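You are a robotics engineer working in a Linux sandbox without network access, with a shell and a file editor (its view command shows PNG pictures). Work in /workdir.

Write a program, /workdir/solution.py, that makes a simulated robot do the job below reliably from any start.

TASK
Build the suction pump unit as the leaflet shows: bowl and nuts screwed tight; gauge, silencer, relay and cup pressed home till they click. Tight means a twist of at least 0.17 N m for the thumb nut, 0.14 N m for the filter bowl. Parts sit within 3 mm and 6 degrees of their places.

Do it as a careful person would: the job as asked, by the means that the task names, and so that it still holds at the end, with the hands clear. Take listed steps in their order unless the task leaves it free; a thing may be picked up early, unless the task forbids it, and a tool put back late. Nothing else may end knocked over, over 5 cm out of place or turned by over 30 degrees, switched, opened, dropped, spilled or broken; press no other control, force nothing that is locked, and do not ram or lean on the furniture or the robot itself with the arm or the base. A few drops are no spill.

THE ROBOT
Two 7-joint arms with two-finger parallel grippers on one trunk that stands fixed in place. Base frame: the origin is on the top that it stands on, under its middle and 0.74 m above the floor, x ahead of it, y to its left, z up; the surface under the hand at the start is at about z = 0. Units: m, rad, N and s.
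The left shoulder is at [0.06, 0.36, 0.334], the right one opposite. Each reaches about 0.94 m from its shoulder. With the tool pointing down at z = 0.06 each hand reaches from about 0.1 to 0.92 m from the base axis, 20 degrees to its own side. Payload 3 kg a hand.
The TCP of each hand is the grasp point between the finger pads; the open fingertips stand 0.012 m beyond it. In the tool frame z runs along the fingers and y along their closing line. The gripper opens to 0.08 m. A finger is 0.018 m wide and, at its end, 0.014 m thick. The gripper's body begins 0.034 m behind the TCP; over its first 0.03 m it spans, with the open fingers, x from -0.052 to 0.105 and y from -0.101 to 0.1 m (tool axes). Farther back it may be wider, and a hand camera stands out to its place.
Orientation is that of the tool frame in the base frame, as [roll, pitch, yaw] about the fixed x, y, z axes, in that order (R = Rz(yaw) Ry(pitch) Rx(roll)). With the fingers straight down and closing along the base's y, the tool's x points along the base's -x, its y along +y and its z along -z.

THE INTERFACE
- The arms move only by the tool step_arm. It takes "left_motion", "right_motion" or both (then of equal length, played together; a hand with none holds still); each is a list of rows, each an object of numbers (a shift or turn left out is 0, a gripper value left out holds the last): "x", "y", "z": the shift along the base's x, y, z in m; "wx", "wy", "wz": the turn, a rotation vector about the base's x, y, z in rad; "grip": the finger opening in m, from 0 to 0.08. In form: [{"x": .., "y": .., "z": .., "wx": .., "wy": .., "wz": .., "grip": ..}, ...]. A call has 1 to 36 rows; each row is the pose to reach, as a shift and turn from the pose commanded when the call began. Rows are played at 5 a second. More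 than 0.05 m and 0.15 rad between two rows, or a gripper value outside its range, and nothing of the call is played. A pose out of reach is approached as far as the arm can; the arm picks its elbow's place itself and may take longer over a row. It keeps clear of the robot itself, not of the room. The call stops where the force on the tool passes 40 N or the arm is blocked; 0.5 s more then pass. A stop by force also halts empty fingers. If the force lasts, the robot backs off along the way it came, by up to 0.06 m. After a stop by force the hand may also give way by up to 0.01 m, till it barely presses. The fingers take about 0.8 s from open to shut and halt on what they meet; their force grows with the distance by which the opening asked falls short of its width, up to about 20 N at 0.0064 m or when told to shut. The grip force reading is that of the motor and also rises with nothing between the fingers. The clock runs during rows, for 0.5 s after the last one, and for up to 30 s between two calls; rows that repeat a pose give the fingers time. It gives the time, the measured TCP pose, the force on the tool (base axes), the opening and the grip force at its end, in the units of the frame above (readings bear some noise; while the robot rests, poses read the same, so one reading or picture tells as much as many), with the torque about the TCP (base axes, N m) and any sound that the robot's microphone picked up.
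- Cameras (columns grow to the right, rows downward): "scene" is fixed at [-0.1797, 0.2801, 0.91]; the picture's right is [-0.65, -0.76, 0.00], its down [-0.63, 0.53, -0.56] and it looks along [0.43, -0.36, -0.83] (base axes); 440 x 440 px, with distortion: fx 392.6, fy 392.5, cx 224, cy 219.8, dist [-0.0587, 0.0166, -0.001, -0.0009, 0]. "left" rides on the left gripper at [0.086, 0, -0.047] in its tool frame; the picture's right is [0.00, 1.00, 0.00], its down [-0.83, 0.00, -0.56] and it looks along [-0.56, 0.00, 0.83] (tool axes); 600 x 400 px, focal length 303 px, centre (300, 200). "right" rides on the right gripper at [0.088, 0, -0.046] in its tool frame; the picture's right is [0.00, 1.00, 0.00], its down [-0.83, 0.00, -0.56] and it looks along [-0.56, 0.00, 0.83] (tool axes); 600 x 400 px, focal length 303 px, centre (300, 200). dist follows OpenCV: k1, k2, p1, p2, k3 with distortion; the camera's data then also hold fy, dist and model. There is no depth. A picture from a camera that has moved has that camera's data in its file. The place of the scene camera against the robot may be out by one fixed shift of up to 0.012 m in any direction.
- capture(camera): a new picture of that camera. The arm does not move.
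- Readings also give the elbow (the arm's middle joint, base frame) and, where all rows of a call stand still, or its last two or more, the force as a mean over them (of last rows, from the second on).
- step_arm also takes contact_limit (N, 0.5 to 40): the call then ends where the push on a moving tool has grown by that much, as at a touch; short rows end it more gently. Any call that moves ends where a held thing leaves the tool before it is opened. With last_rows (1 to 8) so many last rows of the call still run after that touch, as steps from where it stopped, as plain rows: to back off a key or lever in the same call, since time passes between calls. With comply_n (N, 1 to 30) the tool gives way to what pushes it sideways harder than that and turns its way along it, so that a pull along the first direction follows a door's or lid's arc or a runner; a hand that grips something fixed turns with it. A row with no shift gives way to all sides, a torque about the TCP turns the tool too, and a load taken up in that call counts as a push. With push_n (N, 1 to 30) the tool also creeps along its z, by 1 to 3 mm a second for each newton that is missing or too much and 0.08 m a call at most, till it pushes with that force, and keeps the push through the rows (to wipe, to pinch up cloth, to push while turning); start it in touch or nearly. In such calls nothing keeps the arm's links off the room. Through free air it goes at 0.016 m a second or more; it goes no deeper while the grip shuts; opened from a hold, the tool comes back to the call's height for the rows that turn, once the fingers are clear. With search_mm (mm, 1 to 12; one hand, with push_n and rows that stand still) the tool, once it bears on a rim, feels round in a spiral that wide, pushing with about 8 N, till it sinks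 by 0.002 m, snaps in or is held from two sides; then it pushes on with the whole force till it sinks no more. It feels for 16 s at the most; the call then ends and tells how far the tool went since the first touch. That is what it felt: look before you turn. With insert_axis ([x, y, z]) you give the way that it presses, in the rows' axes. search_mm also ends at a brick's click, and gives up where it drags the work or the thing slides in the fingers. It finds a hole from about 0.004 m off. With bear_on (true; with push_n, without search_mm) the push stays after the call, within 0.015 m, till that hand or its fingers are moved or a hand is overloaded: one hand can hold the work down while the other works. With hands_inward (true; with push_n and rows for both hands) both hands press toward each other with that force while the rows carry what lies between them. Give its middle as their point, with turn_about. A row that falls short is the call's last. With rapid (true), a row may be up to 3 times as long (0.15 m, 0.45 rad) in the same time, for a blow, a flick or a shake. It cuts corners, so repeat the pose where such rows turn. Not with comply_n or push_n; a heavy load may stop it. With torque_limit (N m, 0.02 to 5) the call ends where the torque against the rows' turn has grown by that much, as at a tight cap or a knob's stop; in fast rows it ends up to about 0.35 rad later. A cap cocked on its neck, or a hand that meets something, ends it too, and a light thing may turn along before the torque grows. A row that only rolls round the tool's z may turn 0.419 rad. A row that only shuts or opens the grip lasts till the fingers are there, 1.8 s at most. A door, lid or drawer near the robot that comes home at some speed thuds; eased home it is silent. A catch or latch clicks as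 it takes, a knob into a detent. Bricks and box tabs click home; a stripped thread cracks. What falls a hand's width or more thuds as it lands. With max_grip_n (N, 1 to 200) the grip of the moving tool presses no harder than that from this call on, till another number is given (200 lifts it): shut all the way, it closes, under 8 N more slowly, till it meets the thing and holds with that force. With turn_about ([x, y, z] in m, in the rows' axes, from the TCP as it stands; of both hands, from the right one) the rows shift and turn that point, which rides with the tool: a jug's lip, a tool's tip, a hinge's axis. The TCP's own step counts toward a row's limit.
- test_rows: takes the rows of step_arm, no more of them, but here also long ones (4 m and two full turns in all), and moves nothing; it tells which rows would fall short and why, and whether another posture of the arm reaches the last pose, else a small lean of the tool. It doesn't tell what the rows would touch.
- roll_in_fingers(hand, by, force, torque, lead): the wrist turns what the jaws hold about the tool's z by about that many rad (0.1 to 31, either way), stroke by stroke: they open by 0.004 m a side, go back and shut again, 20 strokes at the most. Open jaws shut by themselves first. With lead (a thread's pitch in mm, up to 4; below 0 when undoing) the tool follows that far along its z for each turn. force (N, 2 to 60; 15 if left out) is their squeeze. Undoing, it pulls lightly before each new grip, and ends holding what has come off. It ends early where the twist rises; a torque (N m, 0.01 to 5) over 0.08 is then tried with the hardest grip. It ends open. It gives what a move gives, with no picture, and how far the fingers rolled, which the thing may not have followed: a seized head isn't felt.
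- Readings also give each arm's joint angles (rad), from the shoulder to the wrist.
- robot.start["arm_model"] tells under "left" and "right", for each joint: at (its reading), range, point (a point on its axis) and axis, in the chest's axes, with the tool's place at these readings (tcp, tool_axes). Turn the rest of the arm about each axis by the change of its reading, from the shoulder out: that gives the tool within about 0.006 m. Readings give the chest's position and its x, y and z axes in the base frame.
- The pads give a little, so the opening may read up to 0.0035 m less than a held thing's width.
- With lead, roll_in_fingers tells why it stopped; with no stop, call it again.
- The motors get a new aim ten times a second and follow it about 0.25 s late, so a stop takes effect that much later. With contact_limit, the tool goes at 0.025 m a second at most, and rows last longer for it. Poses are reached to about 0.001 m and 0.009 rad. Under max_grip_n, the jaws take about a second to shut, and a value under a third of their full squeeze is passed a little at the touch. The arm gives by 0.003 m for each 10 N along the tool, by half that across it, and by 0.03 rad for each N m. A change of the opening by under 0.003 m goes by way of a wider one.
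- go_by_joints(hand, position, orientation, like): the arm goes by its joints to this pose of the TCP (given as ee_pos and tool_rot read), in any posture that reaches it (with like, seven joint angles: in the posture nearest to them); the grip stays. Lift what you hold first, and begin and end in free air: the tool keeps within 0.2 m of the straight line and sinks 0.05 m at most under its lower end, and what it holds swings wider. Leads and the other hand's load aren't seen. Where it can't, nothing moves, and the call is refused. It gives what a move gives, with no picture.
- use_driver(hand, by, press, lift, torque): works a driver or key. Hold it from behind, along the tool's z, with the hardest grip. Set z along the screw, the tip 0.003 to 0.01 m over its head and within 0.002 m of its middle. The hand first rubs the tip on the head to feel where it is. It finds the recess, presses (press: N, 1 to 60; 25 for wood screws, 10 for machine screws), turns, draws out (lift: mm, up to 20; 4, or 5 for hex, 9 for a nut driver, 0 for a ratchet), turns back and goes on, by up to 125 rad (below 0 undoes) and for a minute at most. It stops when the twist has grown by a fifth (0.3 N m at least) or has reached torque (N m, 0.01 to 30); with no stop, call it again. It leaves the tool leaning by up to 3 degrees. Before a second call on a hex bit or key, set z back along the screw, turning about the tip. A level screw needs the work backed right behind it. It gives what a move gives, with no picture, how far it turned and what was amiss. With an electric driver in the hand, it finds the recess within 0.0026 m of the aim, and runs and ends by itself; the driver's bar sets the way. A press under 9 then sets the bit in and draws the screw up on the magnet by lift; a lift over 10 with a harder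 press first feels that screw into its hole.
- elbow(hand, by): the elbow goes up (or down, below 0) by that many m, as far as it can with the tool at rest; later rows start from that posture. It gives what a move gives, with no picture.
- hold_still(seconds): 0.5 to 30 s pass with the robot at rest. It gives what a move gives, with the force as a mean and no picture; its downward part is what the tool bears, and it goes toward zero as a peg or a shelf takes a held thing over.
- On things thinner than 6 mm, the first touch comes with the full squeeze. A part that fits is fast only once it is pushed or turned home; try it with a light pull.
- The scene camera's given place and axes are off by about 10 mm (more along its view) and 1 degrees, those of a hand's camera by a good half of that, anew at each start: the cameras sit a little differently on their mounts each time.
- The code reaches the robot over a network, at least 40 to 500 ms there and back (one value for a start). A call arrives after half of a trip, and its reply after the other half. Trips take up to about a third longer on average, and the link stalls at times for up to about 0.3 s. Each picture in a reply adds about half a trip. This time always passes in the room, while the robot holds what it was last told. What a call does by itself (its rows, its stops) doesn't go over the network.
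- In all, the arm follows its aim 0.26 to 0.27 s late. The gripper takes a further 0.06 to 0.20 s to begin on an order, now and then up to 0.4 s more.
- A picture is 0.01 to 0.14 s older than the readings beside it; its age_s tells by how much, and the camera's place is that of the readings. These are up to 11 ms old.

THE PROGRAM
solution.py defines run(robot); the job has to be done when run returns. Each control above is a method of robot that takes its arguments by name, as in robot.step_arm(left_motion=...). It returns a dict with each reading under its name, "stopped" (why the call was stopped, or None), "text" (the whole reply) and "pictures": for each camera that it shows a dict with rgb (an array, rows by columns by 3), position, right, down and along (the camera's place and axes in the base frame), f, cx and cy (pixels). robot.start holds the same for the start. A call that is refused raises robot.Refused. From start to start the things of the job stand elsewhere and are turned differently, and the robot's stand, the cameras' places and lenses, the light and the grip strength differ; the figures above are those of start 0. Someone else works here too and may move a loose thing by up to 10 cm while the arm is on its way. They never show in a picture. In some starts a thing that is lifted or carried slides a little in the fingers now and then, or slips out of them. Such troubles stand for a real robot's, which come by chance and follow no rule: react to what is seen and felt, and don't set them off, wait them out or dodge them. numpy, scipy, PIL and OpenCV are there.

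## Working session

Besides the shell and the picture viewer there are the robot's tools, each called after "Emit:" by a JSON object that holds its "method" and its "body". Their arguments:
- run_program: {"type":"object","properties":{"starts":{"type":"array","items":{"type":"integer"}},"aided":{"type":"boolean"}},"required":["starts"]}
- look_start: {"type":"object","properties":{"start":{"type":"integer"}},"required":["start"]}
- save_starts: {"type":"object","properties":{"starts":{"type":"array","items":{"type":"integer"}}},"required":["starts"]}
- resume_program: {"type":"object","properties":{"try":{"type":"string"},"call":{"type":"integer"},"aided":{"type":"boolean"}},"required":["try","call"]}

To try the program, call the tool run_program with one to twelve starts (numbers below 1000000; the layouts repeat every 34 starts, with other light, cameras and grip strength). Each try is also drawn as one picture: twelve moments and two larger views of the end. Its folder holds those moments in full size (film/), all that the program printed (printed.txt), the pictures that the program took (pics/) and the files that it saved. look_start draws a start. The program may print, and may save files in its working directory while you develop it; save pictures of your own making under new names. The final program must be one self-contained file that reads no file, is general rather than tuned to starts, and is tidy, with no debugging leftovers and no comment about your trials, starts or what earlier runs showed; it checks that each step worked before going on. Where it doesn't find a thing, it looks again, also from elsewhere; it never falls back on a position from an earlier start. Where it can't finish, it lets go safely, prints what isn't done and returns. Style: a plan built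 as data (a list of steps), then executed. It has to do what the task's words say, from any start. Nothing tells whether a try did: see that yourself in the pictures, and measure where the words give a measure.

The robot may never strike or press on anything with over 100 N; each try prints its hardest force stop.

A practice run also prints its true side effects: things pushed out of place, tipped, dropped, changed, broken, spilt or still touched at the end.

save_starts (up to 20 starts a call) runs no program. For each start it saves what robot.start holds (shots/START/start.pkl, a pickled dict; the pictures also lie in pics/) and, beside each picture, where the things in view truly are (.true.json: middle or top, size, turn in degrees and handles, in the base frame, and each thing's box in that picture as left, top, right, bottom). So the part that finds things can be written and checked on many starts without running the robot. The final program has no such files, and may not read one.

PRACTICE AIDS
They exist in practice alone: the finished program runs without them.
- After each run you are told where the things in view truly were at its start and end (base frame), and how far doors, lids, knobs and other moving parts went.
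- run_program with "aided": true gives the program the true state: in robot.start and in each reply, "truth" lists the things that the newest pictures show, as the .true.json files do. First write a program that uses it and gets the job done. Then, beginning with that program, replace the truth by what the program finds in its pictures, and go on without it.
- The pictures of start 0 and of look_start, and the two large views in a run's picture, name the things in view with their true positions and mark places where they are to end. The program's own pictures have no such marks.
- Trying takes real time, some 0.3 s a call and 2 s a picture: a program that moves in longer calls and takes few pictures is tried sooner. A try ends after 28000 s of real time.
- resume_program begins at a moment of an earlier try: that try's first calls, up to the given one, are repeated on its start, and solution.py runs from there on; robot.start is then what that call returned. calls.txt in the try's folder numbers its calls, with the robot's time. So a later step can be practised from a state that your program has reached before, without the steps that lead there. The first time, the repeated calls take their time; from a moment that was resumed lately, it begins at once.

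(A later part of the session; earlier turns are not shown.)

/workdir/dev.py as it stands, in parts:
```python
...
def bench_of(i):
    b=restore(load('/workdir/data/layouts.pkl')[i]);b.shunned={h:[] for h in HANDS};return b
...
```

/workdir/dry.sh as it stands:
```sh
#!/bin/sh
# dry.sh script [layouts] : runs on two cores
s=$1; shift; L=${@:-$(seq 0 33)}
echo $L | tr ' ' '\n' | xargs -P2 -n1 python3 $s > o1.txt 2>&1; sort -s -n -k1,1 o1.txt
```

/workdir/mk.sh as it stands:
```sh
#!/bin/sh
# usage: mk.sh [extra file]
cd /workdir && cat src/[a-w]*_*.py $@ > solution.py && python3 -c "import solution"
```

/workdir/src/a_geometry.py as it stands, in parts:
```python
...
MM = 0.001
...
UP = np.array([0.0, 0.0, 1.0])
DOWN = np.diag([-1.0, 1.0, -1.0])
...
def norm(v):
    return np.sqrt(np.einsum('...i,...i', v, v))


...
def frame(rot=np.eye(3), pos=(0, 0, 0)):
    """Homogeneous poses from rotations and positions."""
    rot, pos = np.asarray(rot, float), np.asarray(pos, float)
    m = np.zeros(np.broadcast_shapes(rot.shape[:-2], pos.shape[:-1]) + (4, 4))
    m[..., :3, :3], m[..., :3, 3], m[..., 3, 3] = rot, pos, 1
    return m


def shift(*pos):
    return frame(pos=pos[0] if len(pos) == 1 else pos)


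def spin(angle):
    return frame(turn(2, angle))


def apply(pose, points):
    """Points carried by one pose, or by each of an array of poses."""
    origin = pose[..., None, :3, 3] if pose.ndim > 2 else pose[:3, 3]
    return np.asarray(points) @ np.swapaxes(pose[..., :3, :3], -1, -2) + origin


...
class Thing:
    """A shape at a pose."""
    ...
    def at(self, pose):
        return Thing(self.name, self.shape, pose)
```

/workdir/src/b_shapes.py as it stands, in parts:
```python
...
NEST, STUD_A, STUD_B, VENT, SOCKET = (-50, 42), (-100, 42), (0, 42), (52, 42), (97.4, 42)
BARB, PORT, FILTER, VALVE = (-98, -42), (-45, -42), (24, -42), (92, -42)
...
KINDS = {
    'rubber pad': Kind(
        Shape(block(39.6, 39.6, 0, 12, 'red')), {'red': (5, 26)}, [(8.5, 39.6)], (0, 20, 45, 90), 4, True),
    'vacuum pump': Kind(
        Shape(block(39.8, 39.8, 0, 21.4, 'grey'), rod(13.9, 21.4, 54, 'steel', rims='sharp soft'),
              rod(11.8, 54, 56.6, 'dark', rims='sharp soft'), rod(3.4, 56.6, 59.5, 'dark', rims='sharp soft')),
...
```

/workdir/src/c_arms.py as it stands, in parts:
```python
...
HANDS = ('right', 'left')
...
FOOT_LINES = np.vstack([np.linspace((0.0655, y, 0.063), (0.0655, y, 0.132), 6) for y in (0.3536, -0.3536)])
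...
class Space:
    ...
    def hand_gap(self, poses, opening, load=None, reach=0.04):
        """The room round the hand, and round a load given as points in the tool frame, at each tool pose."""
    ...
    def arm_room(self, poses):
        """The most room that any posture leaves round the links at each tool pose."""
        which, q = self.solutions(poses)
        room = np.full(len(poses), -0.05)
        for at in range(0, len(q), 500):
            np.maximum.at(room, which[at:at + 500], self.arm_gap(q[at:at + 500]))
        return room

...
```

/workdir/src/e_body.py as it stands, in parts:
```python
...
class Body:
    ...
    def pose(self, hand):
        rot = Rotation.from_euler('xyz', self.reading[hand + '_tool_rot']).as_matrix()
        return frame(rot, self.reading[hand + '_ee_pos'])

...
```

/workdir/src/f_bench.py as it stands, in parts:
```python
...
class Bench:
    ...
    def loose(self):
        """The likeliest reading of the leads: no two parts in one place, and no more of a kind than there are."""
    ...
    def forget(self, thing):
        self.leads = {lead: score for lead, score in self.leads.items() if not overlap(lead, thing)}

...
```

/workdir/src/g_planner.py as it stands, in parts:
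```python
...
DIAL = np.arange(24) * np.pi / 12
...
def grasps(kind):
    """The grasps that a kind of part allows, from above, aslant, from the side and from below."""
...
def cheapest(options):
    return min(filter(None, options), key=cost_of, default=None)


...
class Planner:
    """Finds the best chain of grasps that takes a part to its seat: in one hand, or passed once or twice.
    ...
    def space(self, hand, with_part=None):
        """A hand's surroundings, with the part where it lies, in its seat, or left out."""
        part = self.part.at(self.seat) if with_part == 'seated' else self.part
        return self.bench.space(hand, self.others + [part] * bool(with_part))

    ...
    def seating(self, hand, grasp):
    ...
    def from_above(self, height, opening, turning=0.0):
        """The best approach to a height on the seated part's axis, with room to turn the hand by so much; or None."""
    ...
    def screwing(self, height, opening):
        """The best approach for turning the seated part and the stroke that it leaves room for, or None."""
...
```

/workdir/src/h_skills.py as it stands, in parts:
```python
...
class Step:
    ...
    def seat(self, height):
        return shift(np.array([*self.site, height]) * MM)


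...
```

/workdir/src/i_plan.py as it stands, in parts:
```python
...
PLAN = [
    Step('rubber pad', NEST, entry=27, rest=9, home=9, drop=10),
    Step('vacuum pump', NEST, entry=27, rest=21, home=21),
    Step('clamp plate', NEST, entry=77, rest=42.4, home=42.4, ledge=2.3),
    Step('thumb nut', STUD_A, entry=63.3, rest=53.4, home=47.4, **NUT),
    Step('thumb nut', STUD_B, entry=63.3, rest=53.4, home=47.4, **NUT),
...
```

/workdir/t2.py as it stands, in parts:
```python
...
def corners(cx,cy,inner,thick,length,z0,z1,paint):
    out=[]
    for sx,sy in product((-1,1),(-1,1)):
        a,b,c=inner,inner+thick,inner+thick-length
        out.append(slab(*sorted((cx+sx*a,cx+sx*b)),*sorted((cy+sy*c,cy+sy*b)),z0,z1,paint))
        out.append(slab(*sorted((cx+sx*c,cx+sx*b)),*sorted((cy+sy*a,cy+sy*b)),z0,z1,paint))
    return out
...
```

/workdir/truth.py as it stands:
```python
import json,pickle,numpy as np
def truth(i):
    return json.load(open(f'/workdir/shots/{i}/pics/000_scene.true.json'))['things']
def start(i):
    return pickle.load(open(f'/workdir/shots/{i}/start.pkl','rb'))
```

View /workdir/pics/top.png

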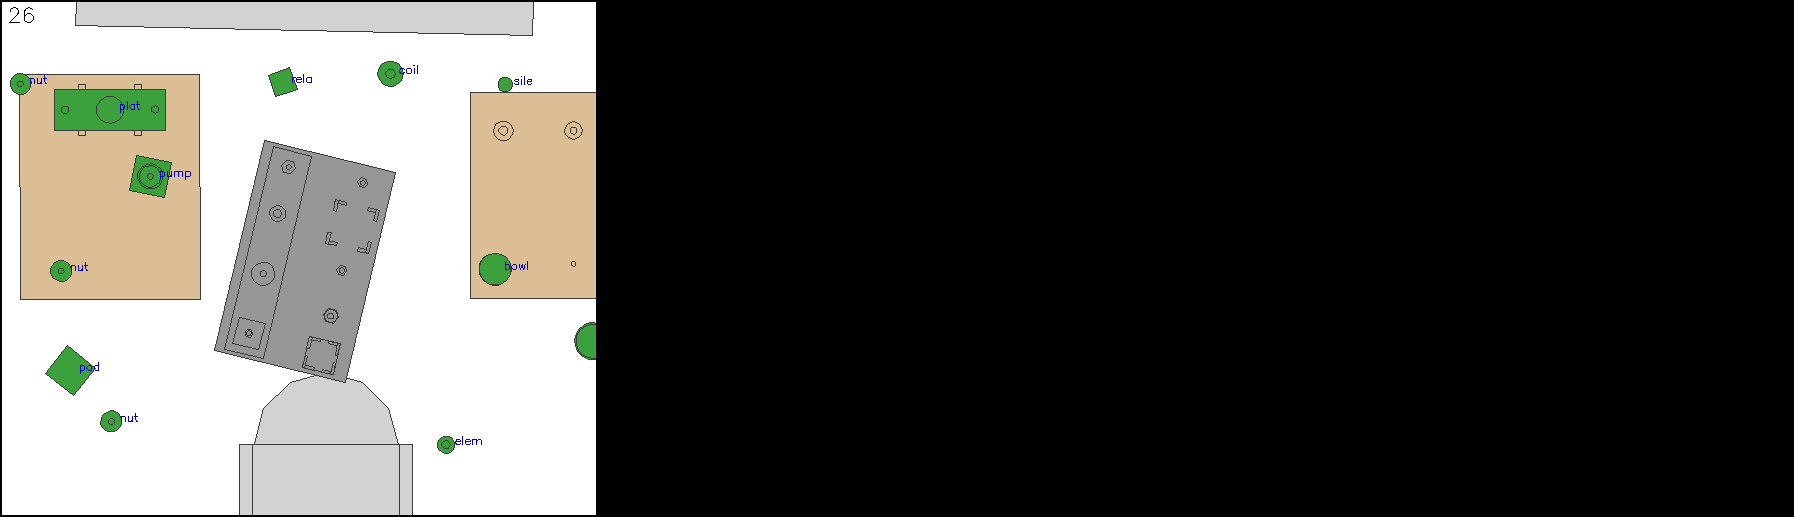

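```bash
cd /workdir && cat > t102.py <<'E'
from dev import *
b=bench_of(26);C=b.chassis
for a in sys.argv[1:]:
    dx,dy,r=map(float,a.split(','));b=bench_of(26)
    b.chassis=C.at(shift(dx*MM,dy*MM,0)@C.pose@spin(r))
    S=apply(b.chassis.pose,np.array([[*s,0] for s in (VALVE,FILTER,VENT,SOCKET)])*MM);out=[a,(norm(S[:,None,:2]-FOOT_LINES[:,:2]).min(1)*1e3).round()]
    for k,s in enumerate(PLAN):
        part=[t for t in b.loose() if t.name==s.part][0]
        if k in (5,6,7,8,9,12):
            P=Planner(b,part,b.chassis.pose@s.seat(s.rest));c=cheapest([P.seating(h,g) for h in HANDS for g in grasps(P.kind) if g.slant<.85])
            out.append('%d:%s'%(k,c and '%.1f'%c.cost))
        b.forget(part);t=Thing(s.part,KINDS[s.part].shape,s.seat(s.home));b.fitted.append(t)
        P=Planner(b,t,b.chassis.pose@s.seat(s.home))
        if k in (7,8):
            c=P.screwing(s.grip*MM,KINDS[s.part].holds[0][1]*MM+.0075);out.append('s%s'%(c and '%.1f/%.1f'%(c[0].cost,c[1])))
        if k in (9,12):
            c=P.from_above(t.shape.corners[:,2].max()+.0135,.002);out.append('p%s'%(c and '%.1f'%c.cost))
    print(*out,flush=True)
E
(python3 t102.py 0,0,0 25,0,0 35,0,0 42,0,0 > o1.txt 2>&1 & python3 t102.py 42,0,0.25 42,0,-0.25 35,-20,0 35,20,0 > o2.txt 2>&1; wait); cat o1.txt o2.txt
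```

```text
0,0,0 [141. 193. 136.  91.] 5:1.0 6:0.8 7:1.0 sNone 8:0.8 s0.4/1.6 9:1.9 pNone 12:None pNone
25,0,0 [162. 217. 161. 116.] 5:0.9 6:0.7 7:0.9 s2.2/1.1 8:0.6 s0.2/2.5 9:1.4 pNone 12:None pNone
35,0,0 [171. 226. 171. 126.] 5:0.8 6:0.6 7:0.9 s1.7/1.1 8:0.6 s0.2/2.5 9:1.2 pNone 12:None pNone
42,0,0 [177. 233. 178. 133.] 5:0.8 6:0.6 7:0.9 s1.6/1.1 8:0.5 s0.1/2.5 9:1.2 pNone 12:None pNone
42,0,0.25 [156. 221. 188. 144.] 5:0.9 6:0.6 7:1.0 s2.2/1.1 8:0.6 s0.2/2.5 9:1.1 pNone 12:None pNone
42,0,-0.25 [201. 245. 172. 135.] 5:0.6 6:0.5 7:0.7 s1.7/2.5 8:0.5 s0.1/2.5 9:1.2 pNone 12:None pNone
35,-20,0 [162. 222. 174. 128.] 5:0.9 6:0.7 7:1.0 s2.0/1.1 8:0.7 s0.2/2.5 9:1.4 pNone 12:None pNone
35,20,0 [181. 233. 171. 128.] 5:0.8 6:0.6 7:0.8 s1.4/1.1 8:0.5 s0.1/2.5 9:1.1 pNone 12:None pNone
```

```bash
cd /workdir && cat > t103.py <<'E'
from dev import *
b=bench_of(26);C=b.chassis;b.chassis=C.at(shift(.042,0,0)@C.pose)
for k,s in enumerate(PLAN):
    part=[t for t in b.loose() if t.name==s.part][0]
    b.forget(part);t=Thing(s.part,KINDS[s.part].shape,s.seat(s.home));b.fitted.append(t)
    if k>=9:
        P=Planner(b,t,b.chassis.pose@s.seat(s.home));h=t.shape.corners[:,2].max()+.0135
        tools=P.seat@spin(DIAL)@frame(DOWN,h*UP)
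        for hand in HANDS:
            sp=P.space(hand);print(s.part,hand,(sp.hand_gap(tools,.002,reach=.008)*1e3).round().astype(int),(sp.arm_room(tools)*1e3).round().astype(int),sep='\n')
        print(P.from_above(h,.002) is not None)
E
python3 t103.py
```

```text
bronze silencer
right
[  8   8   8   8   5 -12 -21 -21 -16   0   8 -16 -28 -29 -21   0   5 -12 -21 -21 -16   0   8   8]
[44 44 44 43 28 11  4  3  5 18 34 15  3  3  7 24 30 11  4  6  5 18 40 44]
bronze silencer
left
[  8   8   8   8   5 -12 -21 -21 -16   0   8 -16 -28 -29 -21   0   5 -12 -21 -21 -16   0   8   8]
[  0   4   7   1   5   9   3   6   0   4   8   2   6   9   3 -19 -50   3   5   1   4   8   2   6]
False
vacuum gauge
right
[8 8 8 8 8 8 8 8 8 8 8 8 8 8 8 8 8 8 8 8 8 8 8 8]
[131 130 131 131 131 130 125 123 121 124 131 131 126 120 120 124 131 130 125 123 123 124 131 131]
vacuum gauge
left
[8 8 8 8 8 8 8 8 8 8 8 8 8 8 8 8 8 8 8 8 8 8 8 8]
[108 112 106 110 114 107 111 115 109 113 106 110 114 108 112  95  70 112 116 109 113 107 111 115]
True
suction cup
right
[8 8 8 8 8 8 8 8 8 8 8 8 8 8 8 8 8 8 8 8 8 8 8 8]
[130 132 129 131 132 129 124 123 126 132 130 131 129 124  96 129 130 125 120 119 122 128 131 129]
suction cup
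left
[8 8 8 8 8 8 8 8 8 8 8 8 8 8 8 8 8 8 8 8 8 8 8 8]
[143 138 141 136 133 125 120 119 122 128 137 136 140 143 137 141 115  80 124 123 126 132 138 140]
True
relay
right
[-19 -17 -19 -16 -27 -49 -64 -65 -61 -43 -20 -47 -70 -73 -65 -39 -27 -49 -64 -65 -61 -43 -20 -17]
[  1   1   1   1 -13 -24 -40 -38 -40 -26 -12 -11 -30 -33 -31 -13  -6 -24 -40 -38 -40 -26  -6   1]
relay
left
[-19 -17 -19 -16 -27 -49 -64 -65 -61 -43 -20 -47 -70 -73 -65 -39 -27 -49 -64 -65 -61 -43 -20 -17]
[-11 -17 -13 -19 -16 -12 -19 -23 -20 -16 -13 -19 -15 -11 -27 -48 -13 -18 -25 -29 -25 -15 -18 -15]
False
```

```bash
cd /workdir && ./mk.sh src/x_log.py && ./dry.sh fake.py 0 14 6 20
```

```text
0 cpu83 sim1826 calls589 routes167/6(7s) room0 room9
6 cpu86 sim1714 calls551 routes160/0(3s) room5 room9
14 cpu111 sim1847 calls598 routes157/0(4s) room11 room12
20 cpu104 sim1772 calls578 routes160/1(3s) room9 room9
```

Emit:
{"method": "run_program", "body": {"starts": [238,239,242,244,247,252,256,258,262,267,268,269], "aided": true}}

```text
start 238: the program ran to its end; ended at 1722 s after 782 calls; force stops 0; side effects: none; picture: runs/030_start238/film.png
truly, at the start (base frame, m): pump chassis middle [0.261, -0.126, 0.041], turned -86.0 degrees; rubber pad middle [0.021, 0.151, 0.006], turned 150.0 degrees; vacuum pump middle [0.106, 0.16, 0.03], turned -146.0 degrees; clamp plate middle [0.385, 0.128, 0.023], turned -88.0 degrees; filter element middle [0.366, -0.443, 0.009], turned -2.0 degrees; valve coil middle [0.292, -0.369, 0.023], turned 57.0 degrees; thumb nut middle [0.325, 0.113, 0.015], turned -98.0 degrees; thumb nut middle [0.28, 0.083, 0.015], turned 155.0 degrees; thumb nut middle [0.256, 0.277, 0.007], turned -77.0 degrees; filter bowl middle [0.109, -0.144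, 0.024], turned -139.0 degrees; vacuum gauge middle [0.418, -0.301, 0.014], turned -41.0 degrees; relay middle [0.422, -0.102, 0.016], turned 37.0 degrees; suction cup middle [0.387, -0.497, 0.014], turned -135.0 degrees; leaflet middle [0.596, -0.185, 0.154], turned -88.0 degrees; large parts board middle [0.3, 0.125, 0.01], turned -88.0 degrees; small parts board middle [0.285, -0.345, 0.014], turned -90.0 degrees
truly, at the end (base frame, m): pump chassis middle [0.261, -0.124, 0.041], turned -87.0 degrees; rubber pad middle [0.3, -0.072, 0.015], turned 93.0 degrees; vacuum pump middle [0.301, -0.072, 0.051], turned -87.0 degrees; clamp plate middle [0.3, -0.072, 0.045], turned -87.0 degrees; filter element middle [0.221, -0.15, 0.048], turned -37.0 degrees; valve coil middle [0.224, -0.219, 0.052], turned 81.0 degrees; thumb nut middle [0.298, -0.022, 0.054], turned -121.0 degrees; thumb nut middle [0.224, -0.218, 0.073], turned 96.0 degrees; thumb nut middle [0.303, -0.122, 0.054], turned 40.0 degrees; filter bowl middle [0.22, -0.151, 0.049], turned -43.0 degrees; vacuum gauge middle [0.217, -0.081, 0.038], turned -114.0 degrees; bronze silencer middle [0.305, -0.174, 0.037], turned -117.0 degrees; relay middle [0.308, -0.219, 0.035], turned -177.0 degrees; suction cup middle [0.214, -0.028, 0.047], turned -174.0 degrees
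The pump unit is built.

start 239: the program ran to its end; ended at 2314 s after 931 calls; force stops 0; side effects: none; picture: runs/030_start239/film.png
truly, at the start (base frame, m): pump chassis middle [0.275, -0.19, 0.041], turned 8.0 degrees; rubber pad middle [0.394, 0.218, 0.006], turned 83.0 degrees; vacuum pump middle [0.435, -0.041, 0.035], turned 118.0 degrees; clamp plate middle [0.44, 0.075, 0.023], turned -89.0 degrees; filter element middle [0.459, -0.289, 0.015], turned -77.0 degrees; valve coil middle [0.14, -0.435, 0.015], turned -36.0 degrees; thumb nut middle [0.47, -0.198, 0.007], turned 173.0 degrees; thumb nut middle [0.278, 0.027, 0.015], turned 141.0 degrees; thumb nut middle [0.119, -0.022, 0.007], turned -149.0 degrees; filter bowl middle [0.253, -0.351, 0.032], turned 63.0 degrees; vacuum gauge middle [0.439, -0.481, 0.021], turned -54.0 degrees; bronze silencer middle [0.426, -0.541, 0.008], turned 13.0 degrees; relay middle [0.285, 0.116, 0.024], turned -160.0 degrees; suction cup middle [0.35, -0.491, 0.014], turned -147.0 degrees; leaflet middle [0.645, -0.212, 0.154], turned -84.0 degrees; small parts board middle [0.335, -0.395, 0.014], turned -90.0 degrees
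truly, at the end (base frame, m): pump chassis middle [0.271, -0.186, 0.041], turned 8.0 degrees; rubber pad middle [0.216, -0.151, 0.015], turned -173.0 degrees; vacuum pump middle [0.215, -0.152, 0.051], turned -172.0 degrees; clamp plate middle [0.215, -0.151, 0.045], turned 8.0 degrees; filter element middle [0.3, -0.224, 0.048], turned -75.0 degrees; valve coil middle [0.367, -0.216, 0.052], turned -147.0 degrees; thumb nut middle [0.265, -0.144, 0.054], turned 113.0 degrees; thumb nut middle [0.367, -0.216, 0.073], turned 143.0 degrees; thumb nut middle [0.166, -0.158, 0.054], turned -171.0 degrees; filter bowl middle [0.301, -0.224, 0.049], turned 113.0 degrees; vacuum gauge middle [0.311, -0.006, 0.029], turned -26.0 degrees; bronze silencer middle [0.317, -0.138, 0.037], turned 31.0 degrees; relay middle [0.286, 0.116, 0.024], turned -160.0 degrees; suction cup middle [0.35, -0.491, 0.014], turned -147.0 degrees
Stopped: the fingers missed the vacuum gauge. Not done: vacuum gauge, suction cup, relay

start 242: the program ran to its end; ended at 1881 s after 731 calls; force stops 0; side effects: none; picture: runs/030_start242/film.png
truly, at the start (base frame, m): pump chassis middle [0.309, -0.115, 0.041], turned -97.0 degrees; rubber pad middle [0.14, 0.017, 0.006], turned -71.0 degrees; vacuum pump middle [0.117, 0.238, 0.03], turned 105.0 degrees; clamp plate middle [0.43, 0.13, 0.023], turned -90.0 degrees; filter element middle [0.461, -0.016, 0.015], turned -121.0 degrees; valve coil middle [0.084, -0.194, 0.015], turned -45.0 degrees; thumb nut middle [0.328, 0.128, 0.015], turned 124.0 degrees; thumb nut middle [0.465, 0.037, 0.015], turned -151.0 degrees; thumb nut middle [0.168, -0.126, 0.007], turned 170.0 degrees; filter bowl middle [0.463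, -0.085, 0.024], turned -107.0 degrees; vacuum gauge middle [0.449, -0.317, 0.029], turned -115.0 degrees; bronze silencer middle [0.322, -0.288, 0.016], turned 59.0 degrees; relay middle [0.3, 0.289, 0.016], turned -36.0 degrees; suction cup middle [0.282, -0.484, 0.014], turned 101.0 degrees; leaflet middle [0.618, -0.214, 0.154], turned -90.0 degrees; red plug middle [0.41, 0.396, 0.008], turned -90.0 degrees
truly, at the end (base frame, m): pump chassis middle [0.309, -0.115, 0.041], turned -96.0 degrees; rubber pad middle [0.357, -0.07, 0.015], turned 174.0 degrees; vacuum pump middle [0.356, -0.069, 0.051], turned -95.0 degrees; clamp plate middle [0.355, -0.07, 0.045], turned -96.0 degrees; filter element middle [0.265, -0.134, 0.048], turned -169.0 degrees; valve coil middle [0.256, -0.202, 0.052], turned -28.0 degrees; thumb nut middle [0.257, -0.202, 0.073], turned 43.0 degrees; thumb nut middle [0.361, -0.02, 0.054], turned -109.0 degrees; thumb nut middle [0.35, -0.119, 0.054], turned 166.0 degrees; filter bowl middle [0.264, -0.135, 0.049], turned -174.0 degrees; vacuum gauge middle [0.272, -0.065, 0.038], turned 85.0 degrees; bronze silencer middle [0.345, -0.171, 0.037], turned 11.0 degrees; relay middle [0.34, -0.216, 0.035], turned -6.0 degrees; suction cup middle [0.278, -0.013, 0.047], turned 52.0 degrees
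The pump unit is built.

start 244: the program ran to its end; ended at 1284 s after 455 calls; force stops 0; side effects: none; picture: runs/030_start244/film.png
truly, at the start (base frame, m): pump chassis middle [0.31, -0.17, 0.041], turned -90.0 degrees; rubber pad middle [0.157, -0.071, 0.006], turned 14.0 degrees; vacuum pump middle [0.447, -0.151, 0.03], turned 140.0 degrees; clamp plate middle [0.447, 0.075, 0.023], turned -90.0 degrees; filter element middle [0.421, -0.322, 0.015], turned -24.0 degrees; thumb nut middle [0.334, 0.241, 0.007], turned -141.0 degrees; thumb nut middle [0.21, 0.228, 0.007], turned 14.0 degrees; thumb nut middle [0.266, 0.096, 0.015], turned -122.0 degrees; filter bowl middle [0.294, -0.408, 0.032], turned 99.0 degrees; vacuum gauge middle [0.359, -0.34, 0.018], turned -178.0 degrees; relay middle [0.191, -0.175, 0.016], turned -152.0 degrees; suction cup middle [0.111, -0.216, 0.014], turned 19.0 degrees; leaflet middle [0.631, -0.134, 0.154], turned -88.0 degrees; small parts board middle [0.243, -0.402, 0.014], turned -97.0 degrees; large parts board middle [0.362, 0.075, 0.01], turned -90.0 degrees; red plug middle [0.41, 0.274, 0.008], turned -90.0 degrees
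truly, at the end (base frame, m): pump chassis middle [0.31, -0.169, 0.041], turned -90.0 degrees; vacuum pump middle [0.352, -0.118, 0.051], turned -180.0 degrees; clamp plate middle [0.353, -0.118, 0.045], turned 90.0 degrees; filter element middle [0.421, -0.322, 0.015], turned -24.0 degrees; valve coil middle [0.099, -0.482, 0.013], turned -46.0 degrees; thumb nut middle [0.352, -0.169, 0.054], turned 136.0 degrees; thumb nut middle [0.352, -0.069, 0.054], turned 85.0 degrees; thumb nut middle [0.266, 0.096, 0.015], turned -122.0 degrees; filter bowl middle [0.294, -0.408, 0.032], turned 99.0 degrees; vacuum gauge middle [0.359, -0.34, 0.018], turned -178.0 degrees; relay middle [0.191, -0.175, 0.016], turned -152.0 degrees; suction cup middle [0.111, -0.216, 0.014], turned 19.0 degrees
Stopped: the hands have no room at the valve coil. Not done: valve coil, filter element, thumb nut, filter bowl, bronze silencer, vacuum gauge, suction cup, relay

start 247: the program ran to its end; ended at 1420 s after 651 calls; force stops 0; side effects: none; picture: runs/030_start247/film.png
truly, at the start (base frame, m): pump chassis middle [0.306, -0.165, 0.041], turned -87.0 degrees; rubber pad middle [0.17, 0.049, 0.006], turned -66.0 degrees; vacuum pump middle [0.201, 0.221, 0.03], turned -103.0 degrees; clamp plate middle [0.43, 0.08, 0.023], turned -90.0 degrees; filter element middle [0.462, -0.499, 0.015], turned -41.0 degrees; valve coil middle [0.394, -0.51, 0.015], turned 24.0 degrees; thumb nut middle [0.478, -0.076, 0.007], turned -123.0 degrees; thumb nut middle [0.535, 0.14, 0.007], turned -170.0 degrees; thumb nut middle [0.172, -0.2, 0.007], turned -28.0 degrees; filter bowl middle [0.467, -0.341, 0.024], turned 162.0 degrees; vacuum gauge middle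 [0.177, -0.135, 0.021], turned -154.0 degrees; relay middle [0.47, -0.226, 0.016], turned 5.0 degrees; suction cup middle [0.216, -0.33, 0.022], turned 28.0 degrees; leaflet middle [0.631, -0.264, 0.154], turned -93.0 degrees; small parts board middle [0.29, -0.397, 0.014], turned -90.0 degrees; large parts board middle [0.345, 0.08, 0.01], turned -90.0 degrees
truly, at the end (base frame, m): pump chassis middle [0.305, -0.161, 0.041], turned -88.0 degrees; rubber pad middle [0.346, -0.11, 0.015], turned -177.0 degrees; vacuum pump middle [0.345, -0.111, 0.051], turned -87.0 degrees; clamp plate middle [0.344, -0.111, 0.045], turned -88.0 degrees; filter element middle [0.264, -0.188, 0.048], turned -109.0 degrees; valve coil middle [0.268, -0.256, 0.052], turned -3.0 degrees; thumb nut middle [0.347, -0.16, 0.054], turned 137.0 degrees; thumb nut middle [0.343, -0.06, 0.054], turned 171.0 degrees; thumb nut middle [0.267, -0.255, 0.073], turned 18.0 degrees; filter bowl middle [0.264, -0.188, 0.049], turned 137.0 degrees; vacuum gauge middle [0.261, -0.118, 0.038], turned -134.0 degrees; bronze silencer middle [0.349, -0.212, 0.037], turned 12.0 degrees; relay middle [0.351, -0.257, 0.035], turned -178.0 degrees; suction cup middle [0.259, -0.065, 0.047], turned 111.0 degrees
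The pump unit is built.

start 252: the program ran to its end; ended at 1737 s after 747 calls; force stops 0; side effects: none; picture: runs/030_start252/film.png
truly, at the start (base frame, m): pump chassis middle [0.31, -0.27, 0.041], turned -90.0 degrees; rubber pad middle [0.455, 0.088, 0.012], turned 98.0 degrees; vacuum pump middle [0.148, -0.117, 0.03], turned 32.0 degrees; clamp plate middle [0.43, -0.02, 0.023], turned -90.0 degrees; filter element middle [0.505, -0.49, 0.015], turned -108.0 degrees; thumb nut middle [0.376, 0.08, 0.015], turned 66.0 degrees; thumb nut middle [0.371, -0.132, 0.011], turned -3.0 degrees; thumb nut middle [0.444, -0.191, 0.007], turned 162.0 degrees; filter bowl middle [0.29, -0.517, 0.032], turned -25.0 degrees; vacuum gauge middle [0.187, -0.439, 0.021], turned -162.0 degrees; bronze silencer middle [0.33, -0.569, 0.016], turned -146.0 degrees; relay middle [0.189, -0.297, 0.016], turned -154.0 degrees; suction cup middle [0.495, -0.523, 0.011], turned -7.0 degrees; small parts board middle [0.335, -0.495, 0.014], turned -90.0 degrees; leaflet middle [0.651, -0.303, 0.154], turned -88.0 degrees; large parts board middle [0.345, -0.019, 0.01], turned -90.0 degrees
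truly, at the end (base frame, m): pump chassis middle [0.311, -0.267, 0.041], turned -90.0 degrees; rubber pad middle [0.353, -0.218, 0.015], turned 90.0 degrees; vacuum pump middle [0.353, -0.216, 0.051], turned 0.0 degrees; clamp plate middle [0.353, -0.217, 0.045], turned -90.0 degrees; filter element middle [0.269, -0.293, 0.048], turned -54.0 degrees; valve coil middle [0.27, -0.359, 0.052], turned -129.0 degrees; thumb nut middle [0.269, -0.359, 0.073], turned -131.0 degrees; thumb nut middle [0.353, -0.267, 0.054], turned -178.0 degrees; filter bowl middle [0.269, -0.292, 0.049], turned 13.0 degrees; vacuum gauge middle [0.269, -0.222, 0.038], turned -24.0 degrees; bronze silencer middle [0.353, -0.319, 0.037], turned -36.0 degrees; relay middle [0.353, -0.364, 0.035], turned 0.0 degrees; suction cup middle [0.269, -0.169, 0.047], turned -38.0 degrees
The pump unit is built.

start 256: the program ran to its end; ended at 1564 s after 693 calls; force stops 0; side effects: none; picture: runs/030_start256/film.png
truly, at the start (base frame, m): pump chassis middle [0.276, -0.177, 0.041], turned -86.0 degrees; rubber pad middle [0.347, 0.098, 0.014], turned -111.0 degrees; vacuum pump middle [0.131, 0.086, 0.03], turned -155.0 degrees; clamp plate middle [0.43, 0.08, 0.023], turned -90.0 degrees; filter element middle [0.482, -0.367, 0.015], turned -96.0 degrees; valve coil middle [0.393, -0.504, 0.015], turned 17.0 degrees; thumb nut middle [0.462, -0.073, 0.007], turned -75.0 degrees; thumb nut middle [0.4, -0.062, 0.007], turned -93.0 degrees; thumb nut middle [0.238, -0.019, 0.015], turned 150.0 degrees; filter bowl middle [0.28, -0.536, 0.024], turned -145.0 degrees; vacuum gauge middle [0.197, -0.391, 0.021], turned 82.0 degrees; bronze silencer middle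 [0.491, -0.486, 0.022], turned 12.0 degrees; relay middle [0.113, -0.105, 0.016], turned -2.0 degrees; suction cup middle [0.376, -0.397, 0.022], turned 71.0 degrees; leaflet middle [0.646, -0.21, 0.154], turned -88.0 degrees; small parts board middle [0.335, -0.395, 0.014], turned -90.0 degrees
truly, at the end (base frame, m): pump chassis middle [0.276, -0.174, 0.041], turned -87.0 degrees; filter element middle [0.235, -0.201, 0.048], turned -126.0 degrees; valve coil middle [0.239, -0.267, 0.052], turned -7.0 degrees; thumb nut middle [0.24, -0.268, 0.073], turned 71.0 degrees; filter bowl middle [0.236, -0.201, 0.049], turned 26.0 degrees; bronze silencer middle [0.321, -0.223, 0.037], turned -100.0 degrees; relay middle [0.324, -0.268, 0.035], turned 3.0 degrees
The pump unit is built.

start 258: the program ran to its end; ended at 1930 s after 773 calls; force stops 0; side effects: none; picture: runs/030_start258/film.png
truly, at the start (base frame, m): pump chassis middle [0.276, -0.122, 0.041], turned -92.0 degrees; rubber pad middle [0.281, 0.286, 0.006], turned -128.0 degrees; vacuum pump middle [0.265, 0.132, 0.038], turned 33.0 degrees; clamp plate middle [0.38, 0.13, 0.023], turned -90.0 degrees; filter element middle [0.433, -0.196, 0.015], turned 87.0 degrees; valve coil middle [0.429, -0.466, 0.015], turned -81.0 degrees; thumb nut middle [0.437, 0.19, 0.007], turned 33.0 degrees; thumb nut middle [0.113, -0.005, 0.007], turned 73.0 degrees; thumb nut middle [0.205, 0.226, 0.015], turned -33.0 degrees; filter bowl middle [0.264, -0.284, 0.032], turned -169.0 degrees; vacuum gauge middle [0.206, -0.458, 0.021], turned -94.0 degrees; bronze silencer middle [0.162, -0.449, 0.008], turned -142.0 degrees; relay middle [0.143, -0.073, 0.016], turned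 -19.0 degrees; suction cup middle [0.129, -0.177, 0.014], turned -49.0 degrees; leaflet middle [0.597, -0.042, 0.154], turned -94.0 degrees; small parts board middle [0.285, -0.345, 0.014], turned -90.0 degrees
truly, at the end (base frame, m): pump chassis middle [0.275, -0.12, 0.041], turned -93.0 degrees; rubber pad middle [0.319, -0.072, 0.015], turned 87.0 degrees; vacuum pump middle [0.32, -0.073, 0.051], turned 87.0 degrees; clamp plate middle [0.32, -0.073, 0.045], turned -93.0 degrees; filter element middle [0.232, -0.142, 0.048], turned 49.0 degrees; valve coil middle [0.228, -0.209, 0.052], turned -93.0 degrees; thumb nut middle [0.228, -0.209, 0.073], turned -167.0 degrees; thumb nut middle [0.323, -0.023, 0.054], turned 59.0 degrees; thumb nut middle [0.317, -0.122, 0.054], turned 31.0 degrees; filter bowl middle [0.232, -0.142, 0.049], turned -121.0 degrees; vacuum gauge middle [0.236, -0.073, 0.038], turned -98.0 degrees; bronze silencer middle [0.314, -0.174, 0.037], turned 161.0 degrees; relay middle [0.311, -0.219, 0.035], turned -4.0 degrees; suction cup middle [0.239, -0.02, 0.047], turned -126.0 degrees
The pump unit is built.

start 262: the program ran to its end; ended at 1926 s after 786 calls; force stops 0; side effects: none; picture: runs/030_start262/film.png
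truly, at the start (base frame, m): pump chassis middle [0.336, -0.172, 0.041], turned -88.0 degrees; rubber pad middle [0.464, 0.182, 0.014], turned 73.0 degrees; vacuum pump middle [0.077, -0.074, 0.03], turned 57.0 degrees; clamp plate middle [0.43, 0.08, 0.023], turned -90.0 degrees; filter element middle [0.199, -0.402, 0.009], turned -78.0 degrees; valve coil middle [0.468, -0.123, 0.015], turned 138.0 degrees; thumb nut middle [0.291, 0.014, 0.015], turned -1.0 degrees; thumb nut middle [0.101, 0.135, 0.007], turned 73.0 degrees; thumb nut middle [0.299, 0.225, 0.007], turned 21.0 degrees; filter bowl middle [0.281, -0.419, 0.032], turned -107.0 degrees; vacuum gauge middle [0.345, -0.505, 0.021], turned -86.0 degrees; relay middle [0.204, -0.227, 0.016], turned -121.0 degrees; small parts board middle [0.335, -0.395, 0.014], turned -90.0 degrees; leaflet middle [0.642, -0.228, 0.154], turned -86.0 degrees; large parts board middle [0.345, 0.08, 0.01], turned -90.0 degrees
truly, at the end (base frame, m): pump chassis middle [0.336, -0.171, 0.041], turned -89.0 degrees; rubber pad middle [0.376, -0.121, 0.015], turned 92.0 degrees; vacuum pump middle [0.377, -0.121, 0.051], turned -178.0 degrees; clamp plate middle [0.376, -0.121, 0.045], turned -89.0 degrees; filter element middle [0.295, -0.197, 0.048], turned -141.0 degrees; valve coil middle [0.297, -0.264, 0.052], turned 92.0 degrees; thumb nut middle [0.378, -0.17, 0.054], turned 35.0 degrees; thumb nut middle [0.297, -0.264, 0.073], turned 35.0 degrees; thumb nut middle [0.376, -0.07, 0.054], turned -41.0 degrees; filter bowl middle [0.295, -0.198, 0.049], turned -38.0 degrees; vacuum gauge middle [0.293, -0.128, 0.038], turned -93.0 degrees; bronze silencer middle [0.38, -0.222, 0.037], turned 20.0 degrees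; relay middle [0.381, -0.267, 0.035], turned 91.0 degrees; suction cup middle [0.292, -0.075, 0.047], turned 41.0 degrees
The pump unit is built.

start 267: the program ran to its end; ended at 1771 s after 837 calls; force stops 0; side effects: none; picture: runs/030_start267/film.png
truly, at the start (base frame, m): pump chassis middle [0.325, -0.161, 0.041], turned -85.0 degrees; rubber pad middle [0.162, -0.102, 0.006], turned 6.0 degrees; vacuum pump middle [0.207, 0.137, 0.038], turned 108.0 degrees; clamp plate middle [0.401, 0.106, 0.023], turned -90.0 degrees; filter element middle [0.431, -0.321, 0.023], turned -149.0 degrees; valve coil middle [0.258, -0.515, 0.015], turned 28.0 degrees; thumb nut middle [0.14, 0.253, 0.007], turned 73.0 degrees; thumb nut middle [0.163, -0.206, 0.007], turned -151.0 degrees; thumb nut middle [0.459, -0.231, 0.007], turned -119.0 degrees; filter bowl middle [0.365, -0.405, 0.032], turned 85.0 degrees; vacuum gauge middle [0.165, -0.283, 0.021], turned 110.0 degrees; bronze silencer middle [0.287, -0.397, 0.016], turned -94.0 degrees; relay middle [0.46, 0.181, 0.02], turned 113.0 degrees; suction cup middle [0.52, -0.517, 0.014], turned -39.0 degrees; leaflet middle [0.627, -0.089, 0.154], turned -90.0 degrees; red plug middle [0.41, 0.274, 0.008], turned -90.0 degrees
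truly, at the end (base frame, m): pump chassis middle [0.324, -0.159, 0.041], turned -86.0 degrees; vacuum pump middle [0.362, -0.107, 0.051], turned 94.0 degrees; clamp plate middle [0.362, -0.106, 0.045], turned -85.0 degrees; filter element middle [0.284, -0.187, 0.048], turned -151.0 degrees; valve coil middle [0.289, -0.255, 0.052], turned -157.0 degrees; thumb nut middle [0.366, -0.156, 0.054], turned 63.0 degrees; thumb nut middle [0.358, -0.056, 0.054], turned -129.0 degrees; thumb nut middle [0.289, -0.254, 0.073], turned 144.0 degrees; filter bowl middle [0.284, -0.187, 0.049], turned 74.0 degrees; vacuum gauge middle [0.279, -0.117, 0.038], turned -128.0 degrees; bronze silencer middle [0.37, -0.208, 0.037], turned -131.0 degrees; relay middle [0.374, -0.253, 0.035], turned -85.0 degrees; suction cup middle [0.275, -0.065, 0.047], turned 88.0 degrees
The pump unit is built.

start 268: the program ran to its end; ended at 1527 s after 679 calls; force stops 0; side effects: none; picture: runs/030_start268/film.png
truly, at the start (base frame, m): pump chassis middle [0.252, -0.169, 0.041], turned -150.0 degrees; rubber pad middle [0.418, 0.198, 0.012], turned 57.0 degrees; vacuum pump middle [0.454, -0.184, 0.03], turned -111.0 degrees; clamp plate middle [0.434, 0.086, 0.023], turned -88.0 degrees; filter element middle [0.494, -0.282, 0.015], turned 82.0 degrees; valve coil middle [0.219, -0.512, 0.015], turned 115.0 degrees; thumb nut middle [0.435, -0.003, 0.015], turned -178.0 degrees; thumb nut middle [0.205, 0.006, 0.007], turned 170.0 degrees; thumb nut middle [0.138, 0.081, 0.007], turned -142.0 degrees; filter bowl middle [0.408, -0.499, 0.017], turned 172.0 degrees; vacuum gauge middle [0.235, -0.352, 0.021], turned -6.0 degrees; bronze silencer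 middle [0.287, -0.505, 0.022], turned -177.0 degrees; relay middle [0.49, 0.161, 0.019], turned 15.0 degrees; suction cup middle [0.366, -0.552, 0.014], turned -77.0 degrees; small parts board middle [0.356, -0.387, 0.014], turned -91.0 degrees; red plug middle [0.41, 0.274, 0.008], turned -90.0 degrees
truly, at the end (base frame, m): pump chassis middle [0.249, -0.166, 0.041], turned -151.0 degrees; rubber pad middle [0.312, -0.179, 0.015], turned -151.0 degrees; vacuum pump middle [0.314, -0.179, 0.051], turned 119.0 degrees; clamp plate middle [0.314, -0.178, 0.045], turned -150.0 degrees; filter element middle [0.207, -0.141, 0.048], turned 14.0 degrees; valve coil middle [0.147, -0.174, 0.052], turned 178.0 degrees; thumb nut middle [0.269, -0.203, 0.054], turned 108.0 degrees; thumb nut middle [0.148, -0.174, 0.073], turned 158.0 degrees; thumb nut middle [0.357, -0.155, 0.054], turned 154.0 degrees; filter bowl middle [0.206, -0.141, 0.049], turned -158.0 degrees; vacuum gauge middle [0.268, -0.108, 0.038], turned 57.0 degrees; bronze silencer middle [0.223, -0.228, 0.037], turned 156.0 degrees; relay middle [0.184, -0.25, 0.035], turned -151.0 degrees; suction cup middle [0.314, -0.082, 0.047], turned -156.0 degrees
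The pump unit is built.

start 269: the program ran to its end; ended at 1567 s after 659 calls; force stops 0; side effects: none; picture: runs/030_start269/film.png
truly, at the start (base frame, m): pump chassis middle [0.31, -0.17, 0.041], turned -90.0 degrees; rubber pad middle [0.331, 0.071, 0.014], turned 50.0 degrees; vacuum pump middle [0.197, 0.094, 0.034], turned -33.0 degrees; clamp plate middle [0.43, 0.08, 0.023], turned -90.0 degrees; filter element middle [0.191, -0.27, 0.015], turned 25.0 degrees; valve coil middle [0.458, -0.072, 0.015], turned 97.0 degrees; thumb nut middle [0.45, 0.187, 0.01], turned 59.0 degrees; thumb nut middle [0.252, 0.241, 0.007], turned -87.0 degrees; thumb nut middle [0.17, -0.072, 0.007], turned 59.0 degrees; filter bowl middle [0.132, -0.144, 0.024], turned -158.0 degrees; vacuum gauge middle [0.186, -0.343, 0.014], turned 141.0 degrees; bronze silencer middle [0.354, -0.497, 0.022], turned -90.0 degrees; relay middle [0.174, 0.033, 0.016], turned -100.0 degrees; suction cup middle [0.314, -0.529, 0.014], turned 100.0 degrees; leaflet middle [0.63, -0.082, 0.154], turned -92.0 degrees; red plug middle [0.41, 0.274, 0.008], turned -90.0 degrees
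truly, at the end (base frame, m): pump chassis middle [0.311, -0.168, 0.041], turned -90.0 degrees; vacuum pump middle [0.354, -0.118, 0.051], turned -91.0 degrees; clamp plate middle [0.354, -0.119, 0.045], turned -91.0 degrees; filter element middle [0.27, -0.192, 0.048], turned 97.0 degrees; valve coil middle [0.269, -0.259, 0.052], turned 34.0 degrees; thumb nut middle [0.353, -0.168, 0.054], turned 114.0 degrees; thumb nut middle [0.354, -0.068, 0.054], turned -149.0 degrees; thumb nut middle [0.268, -0.259, 0.073], turned 61.0 degrees; filter bowl middle [0.269, -0.192, 0.049], turned -134.0 degrees; vacuum gauge middle [0.27, -0.122, 0.038], turned -71.0 degrees; bronze silencer middle [0.353, -0.22, 0.037], turned -91.0 degrees; relay middle [0.352, -0.265, 0.035], turned 180.0 degrees; suction cup middle [0.27, -0.069, 0.047], turned 67.0 degrees
The pump unit is built.
```

```bash
cd /workdir && cp -r runs/030_* keep/ && df -h . | tail -1 && for d in runs/030_*; do echo "== $d $(tail -1 $d/log.txt | cut -c1-14)"; grep -E "leant|crack|DEVIATED|!!|40 N|pop|blocked|thud" $d/log.txt | sed -E 's/ +/ /g' | cut -c1-170; done
```

```text
/dev/vda        252G   13G   69G  16% /
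== runs/030_start238 781 1722 141  
447 970 75 !! feel the thumb nut slipped out of the fingers
== runs/030_start239 930 2314 498  
 27 45 2 !! travel right ([-2.501 -0.538 -0.644 -2.616 0.109 1.347 0.002], [-2.204 -0.713 -0.919 -2.619 0. 1.359 0.202], [-2.434 -0.711 -0.455 -2.409 -0.007 1.094 -0.198]
299 708 44 DEVIATED [-0.57 -0.55 0.47 -0.07 -0.26 0.4 0.42] [ 1.64 1.1 -1.16 2.48 -0.56 1.71 0.59]
537 1285 102 !! pick the hand met something on its way down
619 1484 163 !! make_room the hands have no room at the vacuum gauge
624 1522 197 !! make_room the hands have no room at the vacuum gauge
646 1594 236 !! make_room the hands have no room at the vacuum gauge
654 1636 240 !! travel right ([ 0.516 0.44 0.19 -2.126 -0.635 2.563 -1.398], [ 0.618 0.397 0.182 -2.114 -0.912 2.469 -2.198], [-0.149 0.39 0.64 -2.457 -0.281 3.191 -2.398
654 1636 242 !! travel right array the right arm found no way
654 1636 244 !! travel right ([ 0.71 0.456 -0.062 -2.063 0.064 2.503 0.602], [ 0.001 0.354 0.62 -2.443 0.453 3.183 -2.998], [ 0.761 0.269 -0.183 -2.49 -0.298 3.153 -1.198
654 1636 246 !! travel right array the right arm found no way
654 1636 247 !! travel right array the right arm found no way
654 1636 249 !! travel right ([ 0.827 0.504 0.363 -2.17 -0.105 3.095 -2.398], [ 0.923 0.489 0.301 -2.169 0.146 3.094 -2.598], [ 0.733 0.526 0.427 -2.158 -0.358 3.082 -2.1
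654 1636 251 !! travel right array the right arm found no way
654 1636 253 !! travel right ([ 0.572 0.642 0.606 -1.947 -0.029 2.72 -2.598], [ 0.76 0.642 0.477 -1.957 -0.446 2.757 -3.198], [ 0.784 0.577 0.395 -1.94 0.268 2.704 -2.798
681 1699 261 !! travel right ([ 2.089 -0.453 0.142 -2.92 -0.182 2.042 -1.398], [ 1.245 -0.475 1.083 -2.784 0.487 1.994 1.802], [ 1.844 -0.475 0.407 -2.901 0.278 1.962 1.0
695 1730 263 !! travel right ([ 1.866 -0.262 0.365 -2.812 -0.094 2.138 -2.398], [ 1.35 -0.39 0.933 -2.81 0.152 2.132 -2.598], [ 2.331 -0.448 -0.132 -2.909 0.048 1.998 1.2
711 1763 271 !! travel right ([ 1.91 -0.236 0.285 -2.89 -0.406 2.401 -2.198], [ 1.415 -0.331 0.852 -2.903 -0.128 2.446 -2.398], [ 2.201 -0.152 -0.042 -2.779 -0.208 2.167 
723 1797 273 !! travel right ([ 1.809 -0.214 0.385 -2.839 -0.095 2.267 1.202], [ 1.27 -0.336 0.987 -2.837 0.166 2.261 1.002], [ 1.051 -0.518 1.265 -2.822 0.426 2.202 0.80
768 1885 341 !! make_room the hands have no room at the vacuum gauge
773 1923 405 !! make_room the hands have no room at the vacuum gauge
809 2041 429 !! pick the vacuum gauge is no longer where it was
829 2106 480 !! pick the hand met something on its way down
919 2281 497 !! close_on left <vacuum gauge [453 44 378] t132 y150 err[0.4 -0.9 0.1]> [451.1 56.1 389.1] 0.0074 the fingers missed the vacuum gauge
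== runs/030_start242 730 1880 215  
 29 53 3 !! travel right ([-2.457 -0.584 -0.766 -2.601 0.011 1.312 0.002], [-2.208 -0.773 -0.991 -2.599 -0.088 1.303 0.202], [ 1.092 0.985 2.021 -2.592 -0.184 1.272 0.402
557 1402 81 !! feel the vacuum gauge slipped out of the fingers
568 1425 121 !! make_room the hands have no room at the vacuum gauge
588 1495 158 !! make_room the hands have no room at the vacuum gauge
593 1534 192 !! make_room the hands have no room at the vacuum gauge
== runs/030_start244 455 1284 307  
 25 44 2 !! travel right ([-2.451 -0.694 -0.424 -2.408 0.018 1.105 -0.198], [-2.202 -0.695 -0.897 -2.623 0.027 1.375 0.202], [-2.248 -0.686 -0.846 -2.374 0.055 1.11 0.202
 70 148 20 !! close_on left <rubber pad [157 -70 6] t0 y-76 err[-11.0 -68.1 -0.0]> [157.0 -70.1 15.5] 0.0396 the fingers missed the rubber pad
360 875 85 !! make_room the hands have no room at the valve coil
364 905 110 !! make_room the hands have no room at the valve coil
377 977 137 !! pick the arm cannot go down there
394 1040 175 !! pick the arm cannot go down there
410 1103 206 !! pick the arm cannot go down there
426 1165 237 !! pick the arm cannot go down there
443 1230 271 !! pick the arm cannot go down there
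452 1247 306 !! make_room the hands have no room at the valve coil
== runs/030_start247 651 1420  93  
 25 37 2 !! travel right ([-2.453 -0.692 -0.42 -2.408 0.021 1.106 -0.198], [-2.202 -0.693 -0.895 -2.623 0.03 1.377 0.202], [-2.249 -0.685 -0.844 -2.374 0.058 1.111 0.202]
== runs/030_start252 743 1737 144  
== runs/030_start256 691 1564 109  
 27 42 2 !! travel right ([-2.458 -0.687 -0.411 -2.407 0.028 1.108 -0.198], [-2.201 -0.688 -0.888 -2.624 0.038 1.382 0.202], [-2.522 -0.519 -0.588 -2.619 0.151 1.36 0.002
 27 42 3 !! travel right ([-2.493 -0.813 -0.702 -2.689 0.09 1.366 0.802], [-2.662 -0.659 -0.588 -2.867 0.125 1.579 0.602], [-2.286 -0.687 -0.946 -2.62 0.152 1.547 1.402],
 28 47 5 !! travel left ([-2.552 1.182 1.116 -1.161 -0.168 2.127 1.773], [-2.623 1.456 1.488 -1.132 -0.67 2.025 1.973], [-1.339 1.461 -1.592 -1.119 2.31 1.253 1.373], [-2
623 1410 94 !! close_on left <relay [113 -105 16] t0 y179 err[98.2 -15.2 -0.2]> [113.2 -105.2 33.0] 0.0254 the fingers missed the relay
== runs/030_start258 773 1930 176  
 28 50 3 !! travel right ([-2.455 -0.585 -0.77 -2.6 0.008 1.311 0.002], [-2.208 -0.774 -0.993 -2.598 -0.091 1.301 0.202], [ 1.091 0.987 2.019 -2.591 -0.186 1.269 0.402], 
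615 1570 149 !! feel the bronze silencer turned in the fingers
== runs/030_start262 786 1926 150  
172 375 32 !! close_on right <thumb nut [101 136 6] t0 y105 err[-5.9 -72.0 -0.5]> [101.1 136.0 17.0] 0.0232 the fingers missed the thumb nut
== runs/030_start267 835 1771 143  
 25 38 2 !! travel right ([-2.202 -0.697 -0.899 -2.622 0.025 1.374 0.202], [-2.514 -0.526 -0.608 -2.618 0.136 1.355 0.002], [-2.449 -0.696 -0.427 -2.408 0.015 1.104 -0.19
 66 126 17 !! close_on left <rubber pad [162 -102 6] t0 y-83 err[30.4 -68.3 -0.0]> [162.4 -102.3 15.5] 0.0396 the fingers missed the rubber pad
127 248 24 !! feel the vacuum pump slipped out of the fingers
173 337 45 !! travel left ([-2.112 -0.22 -0.295 -2.803 0.299 2.22 2.573], [-1.531 -0.34 -0.931 -2.811 0.041 2.253 2.773], [-2.16 -0.374 -0.171 -2.903 0.313 2.248 2.173], 
== runs/030_start268 679 1527 105  
 26 41 2 !! travel right ([-2.453 -0.692 -0.42 -2.408 0.021 1.106 -0.198], [-2.202 -0.693 -0.895 -2.623 0.03 1.377 0.202], [-2.249 -0.685 -0.844 -2.374 0.058 1.111 0.202]
== runs/030_start269 659 1567  91  
```

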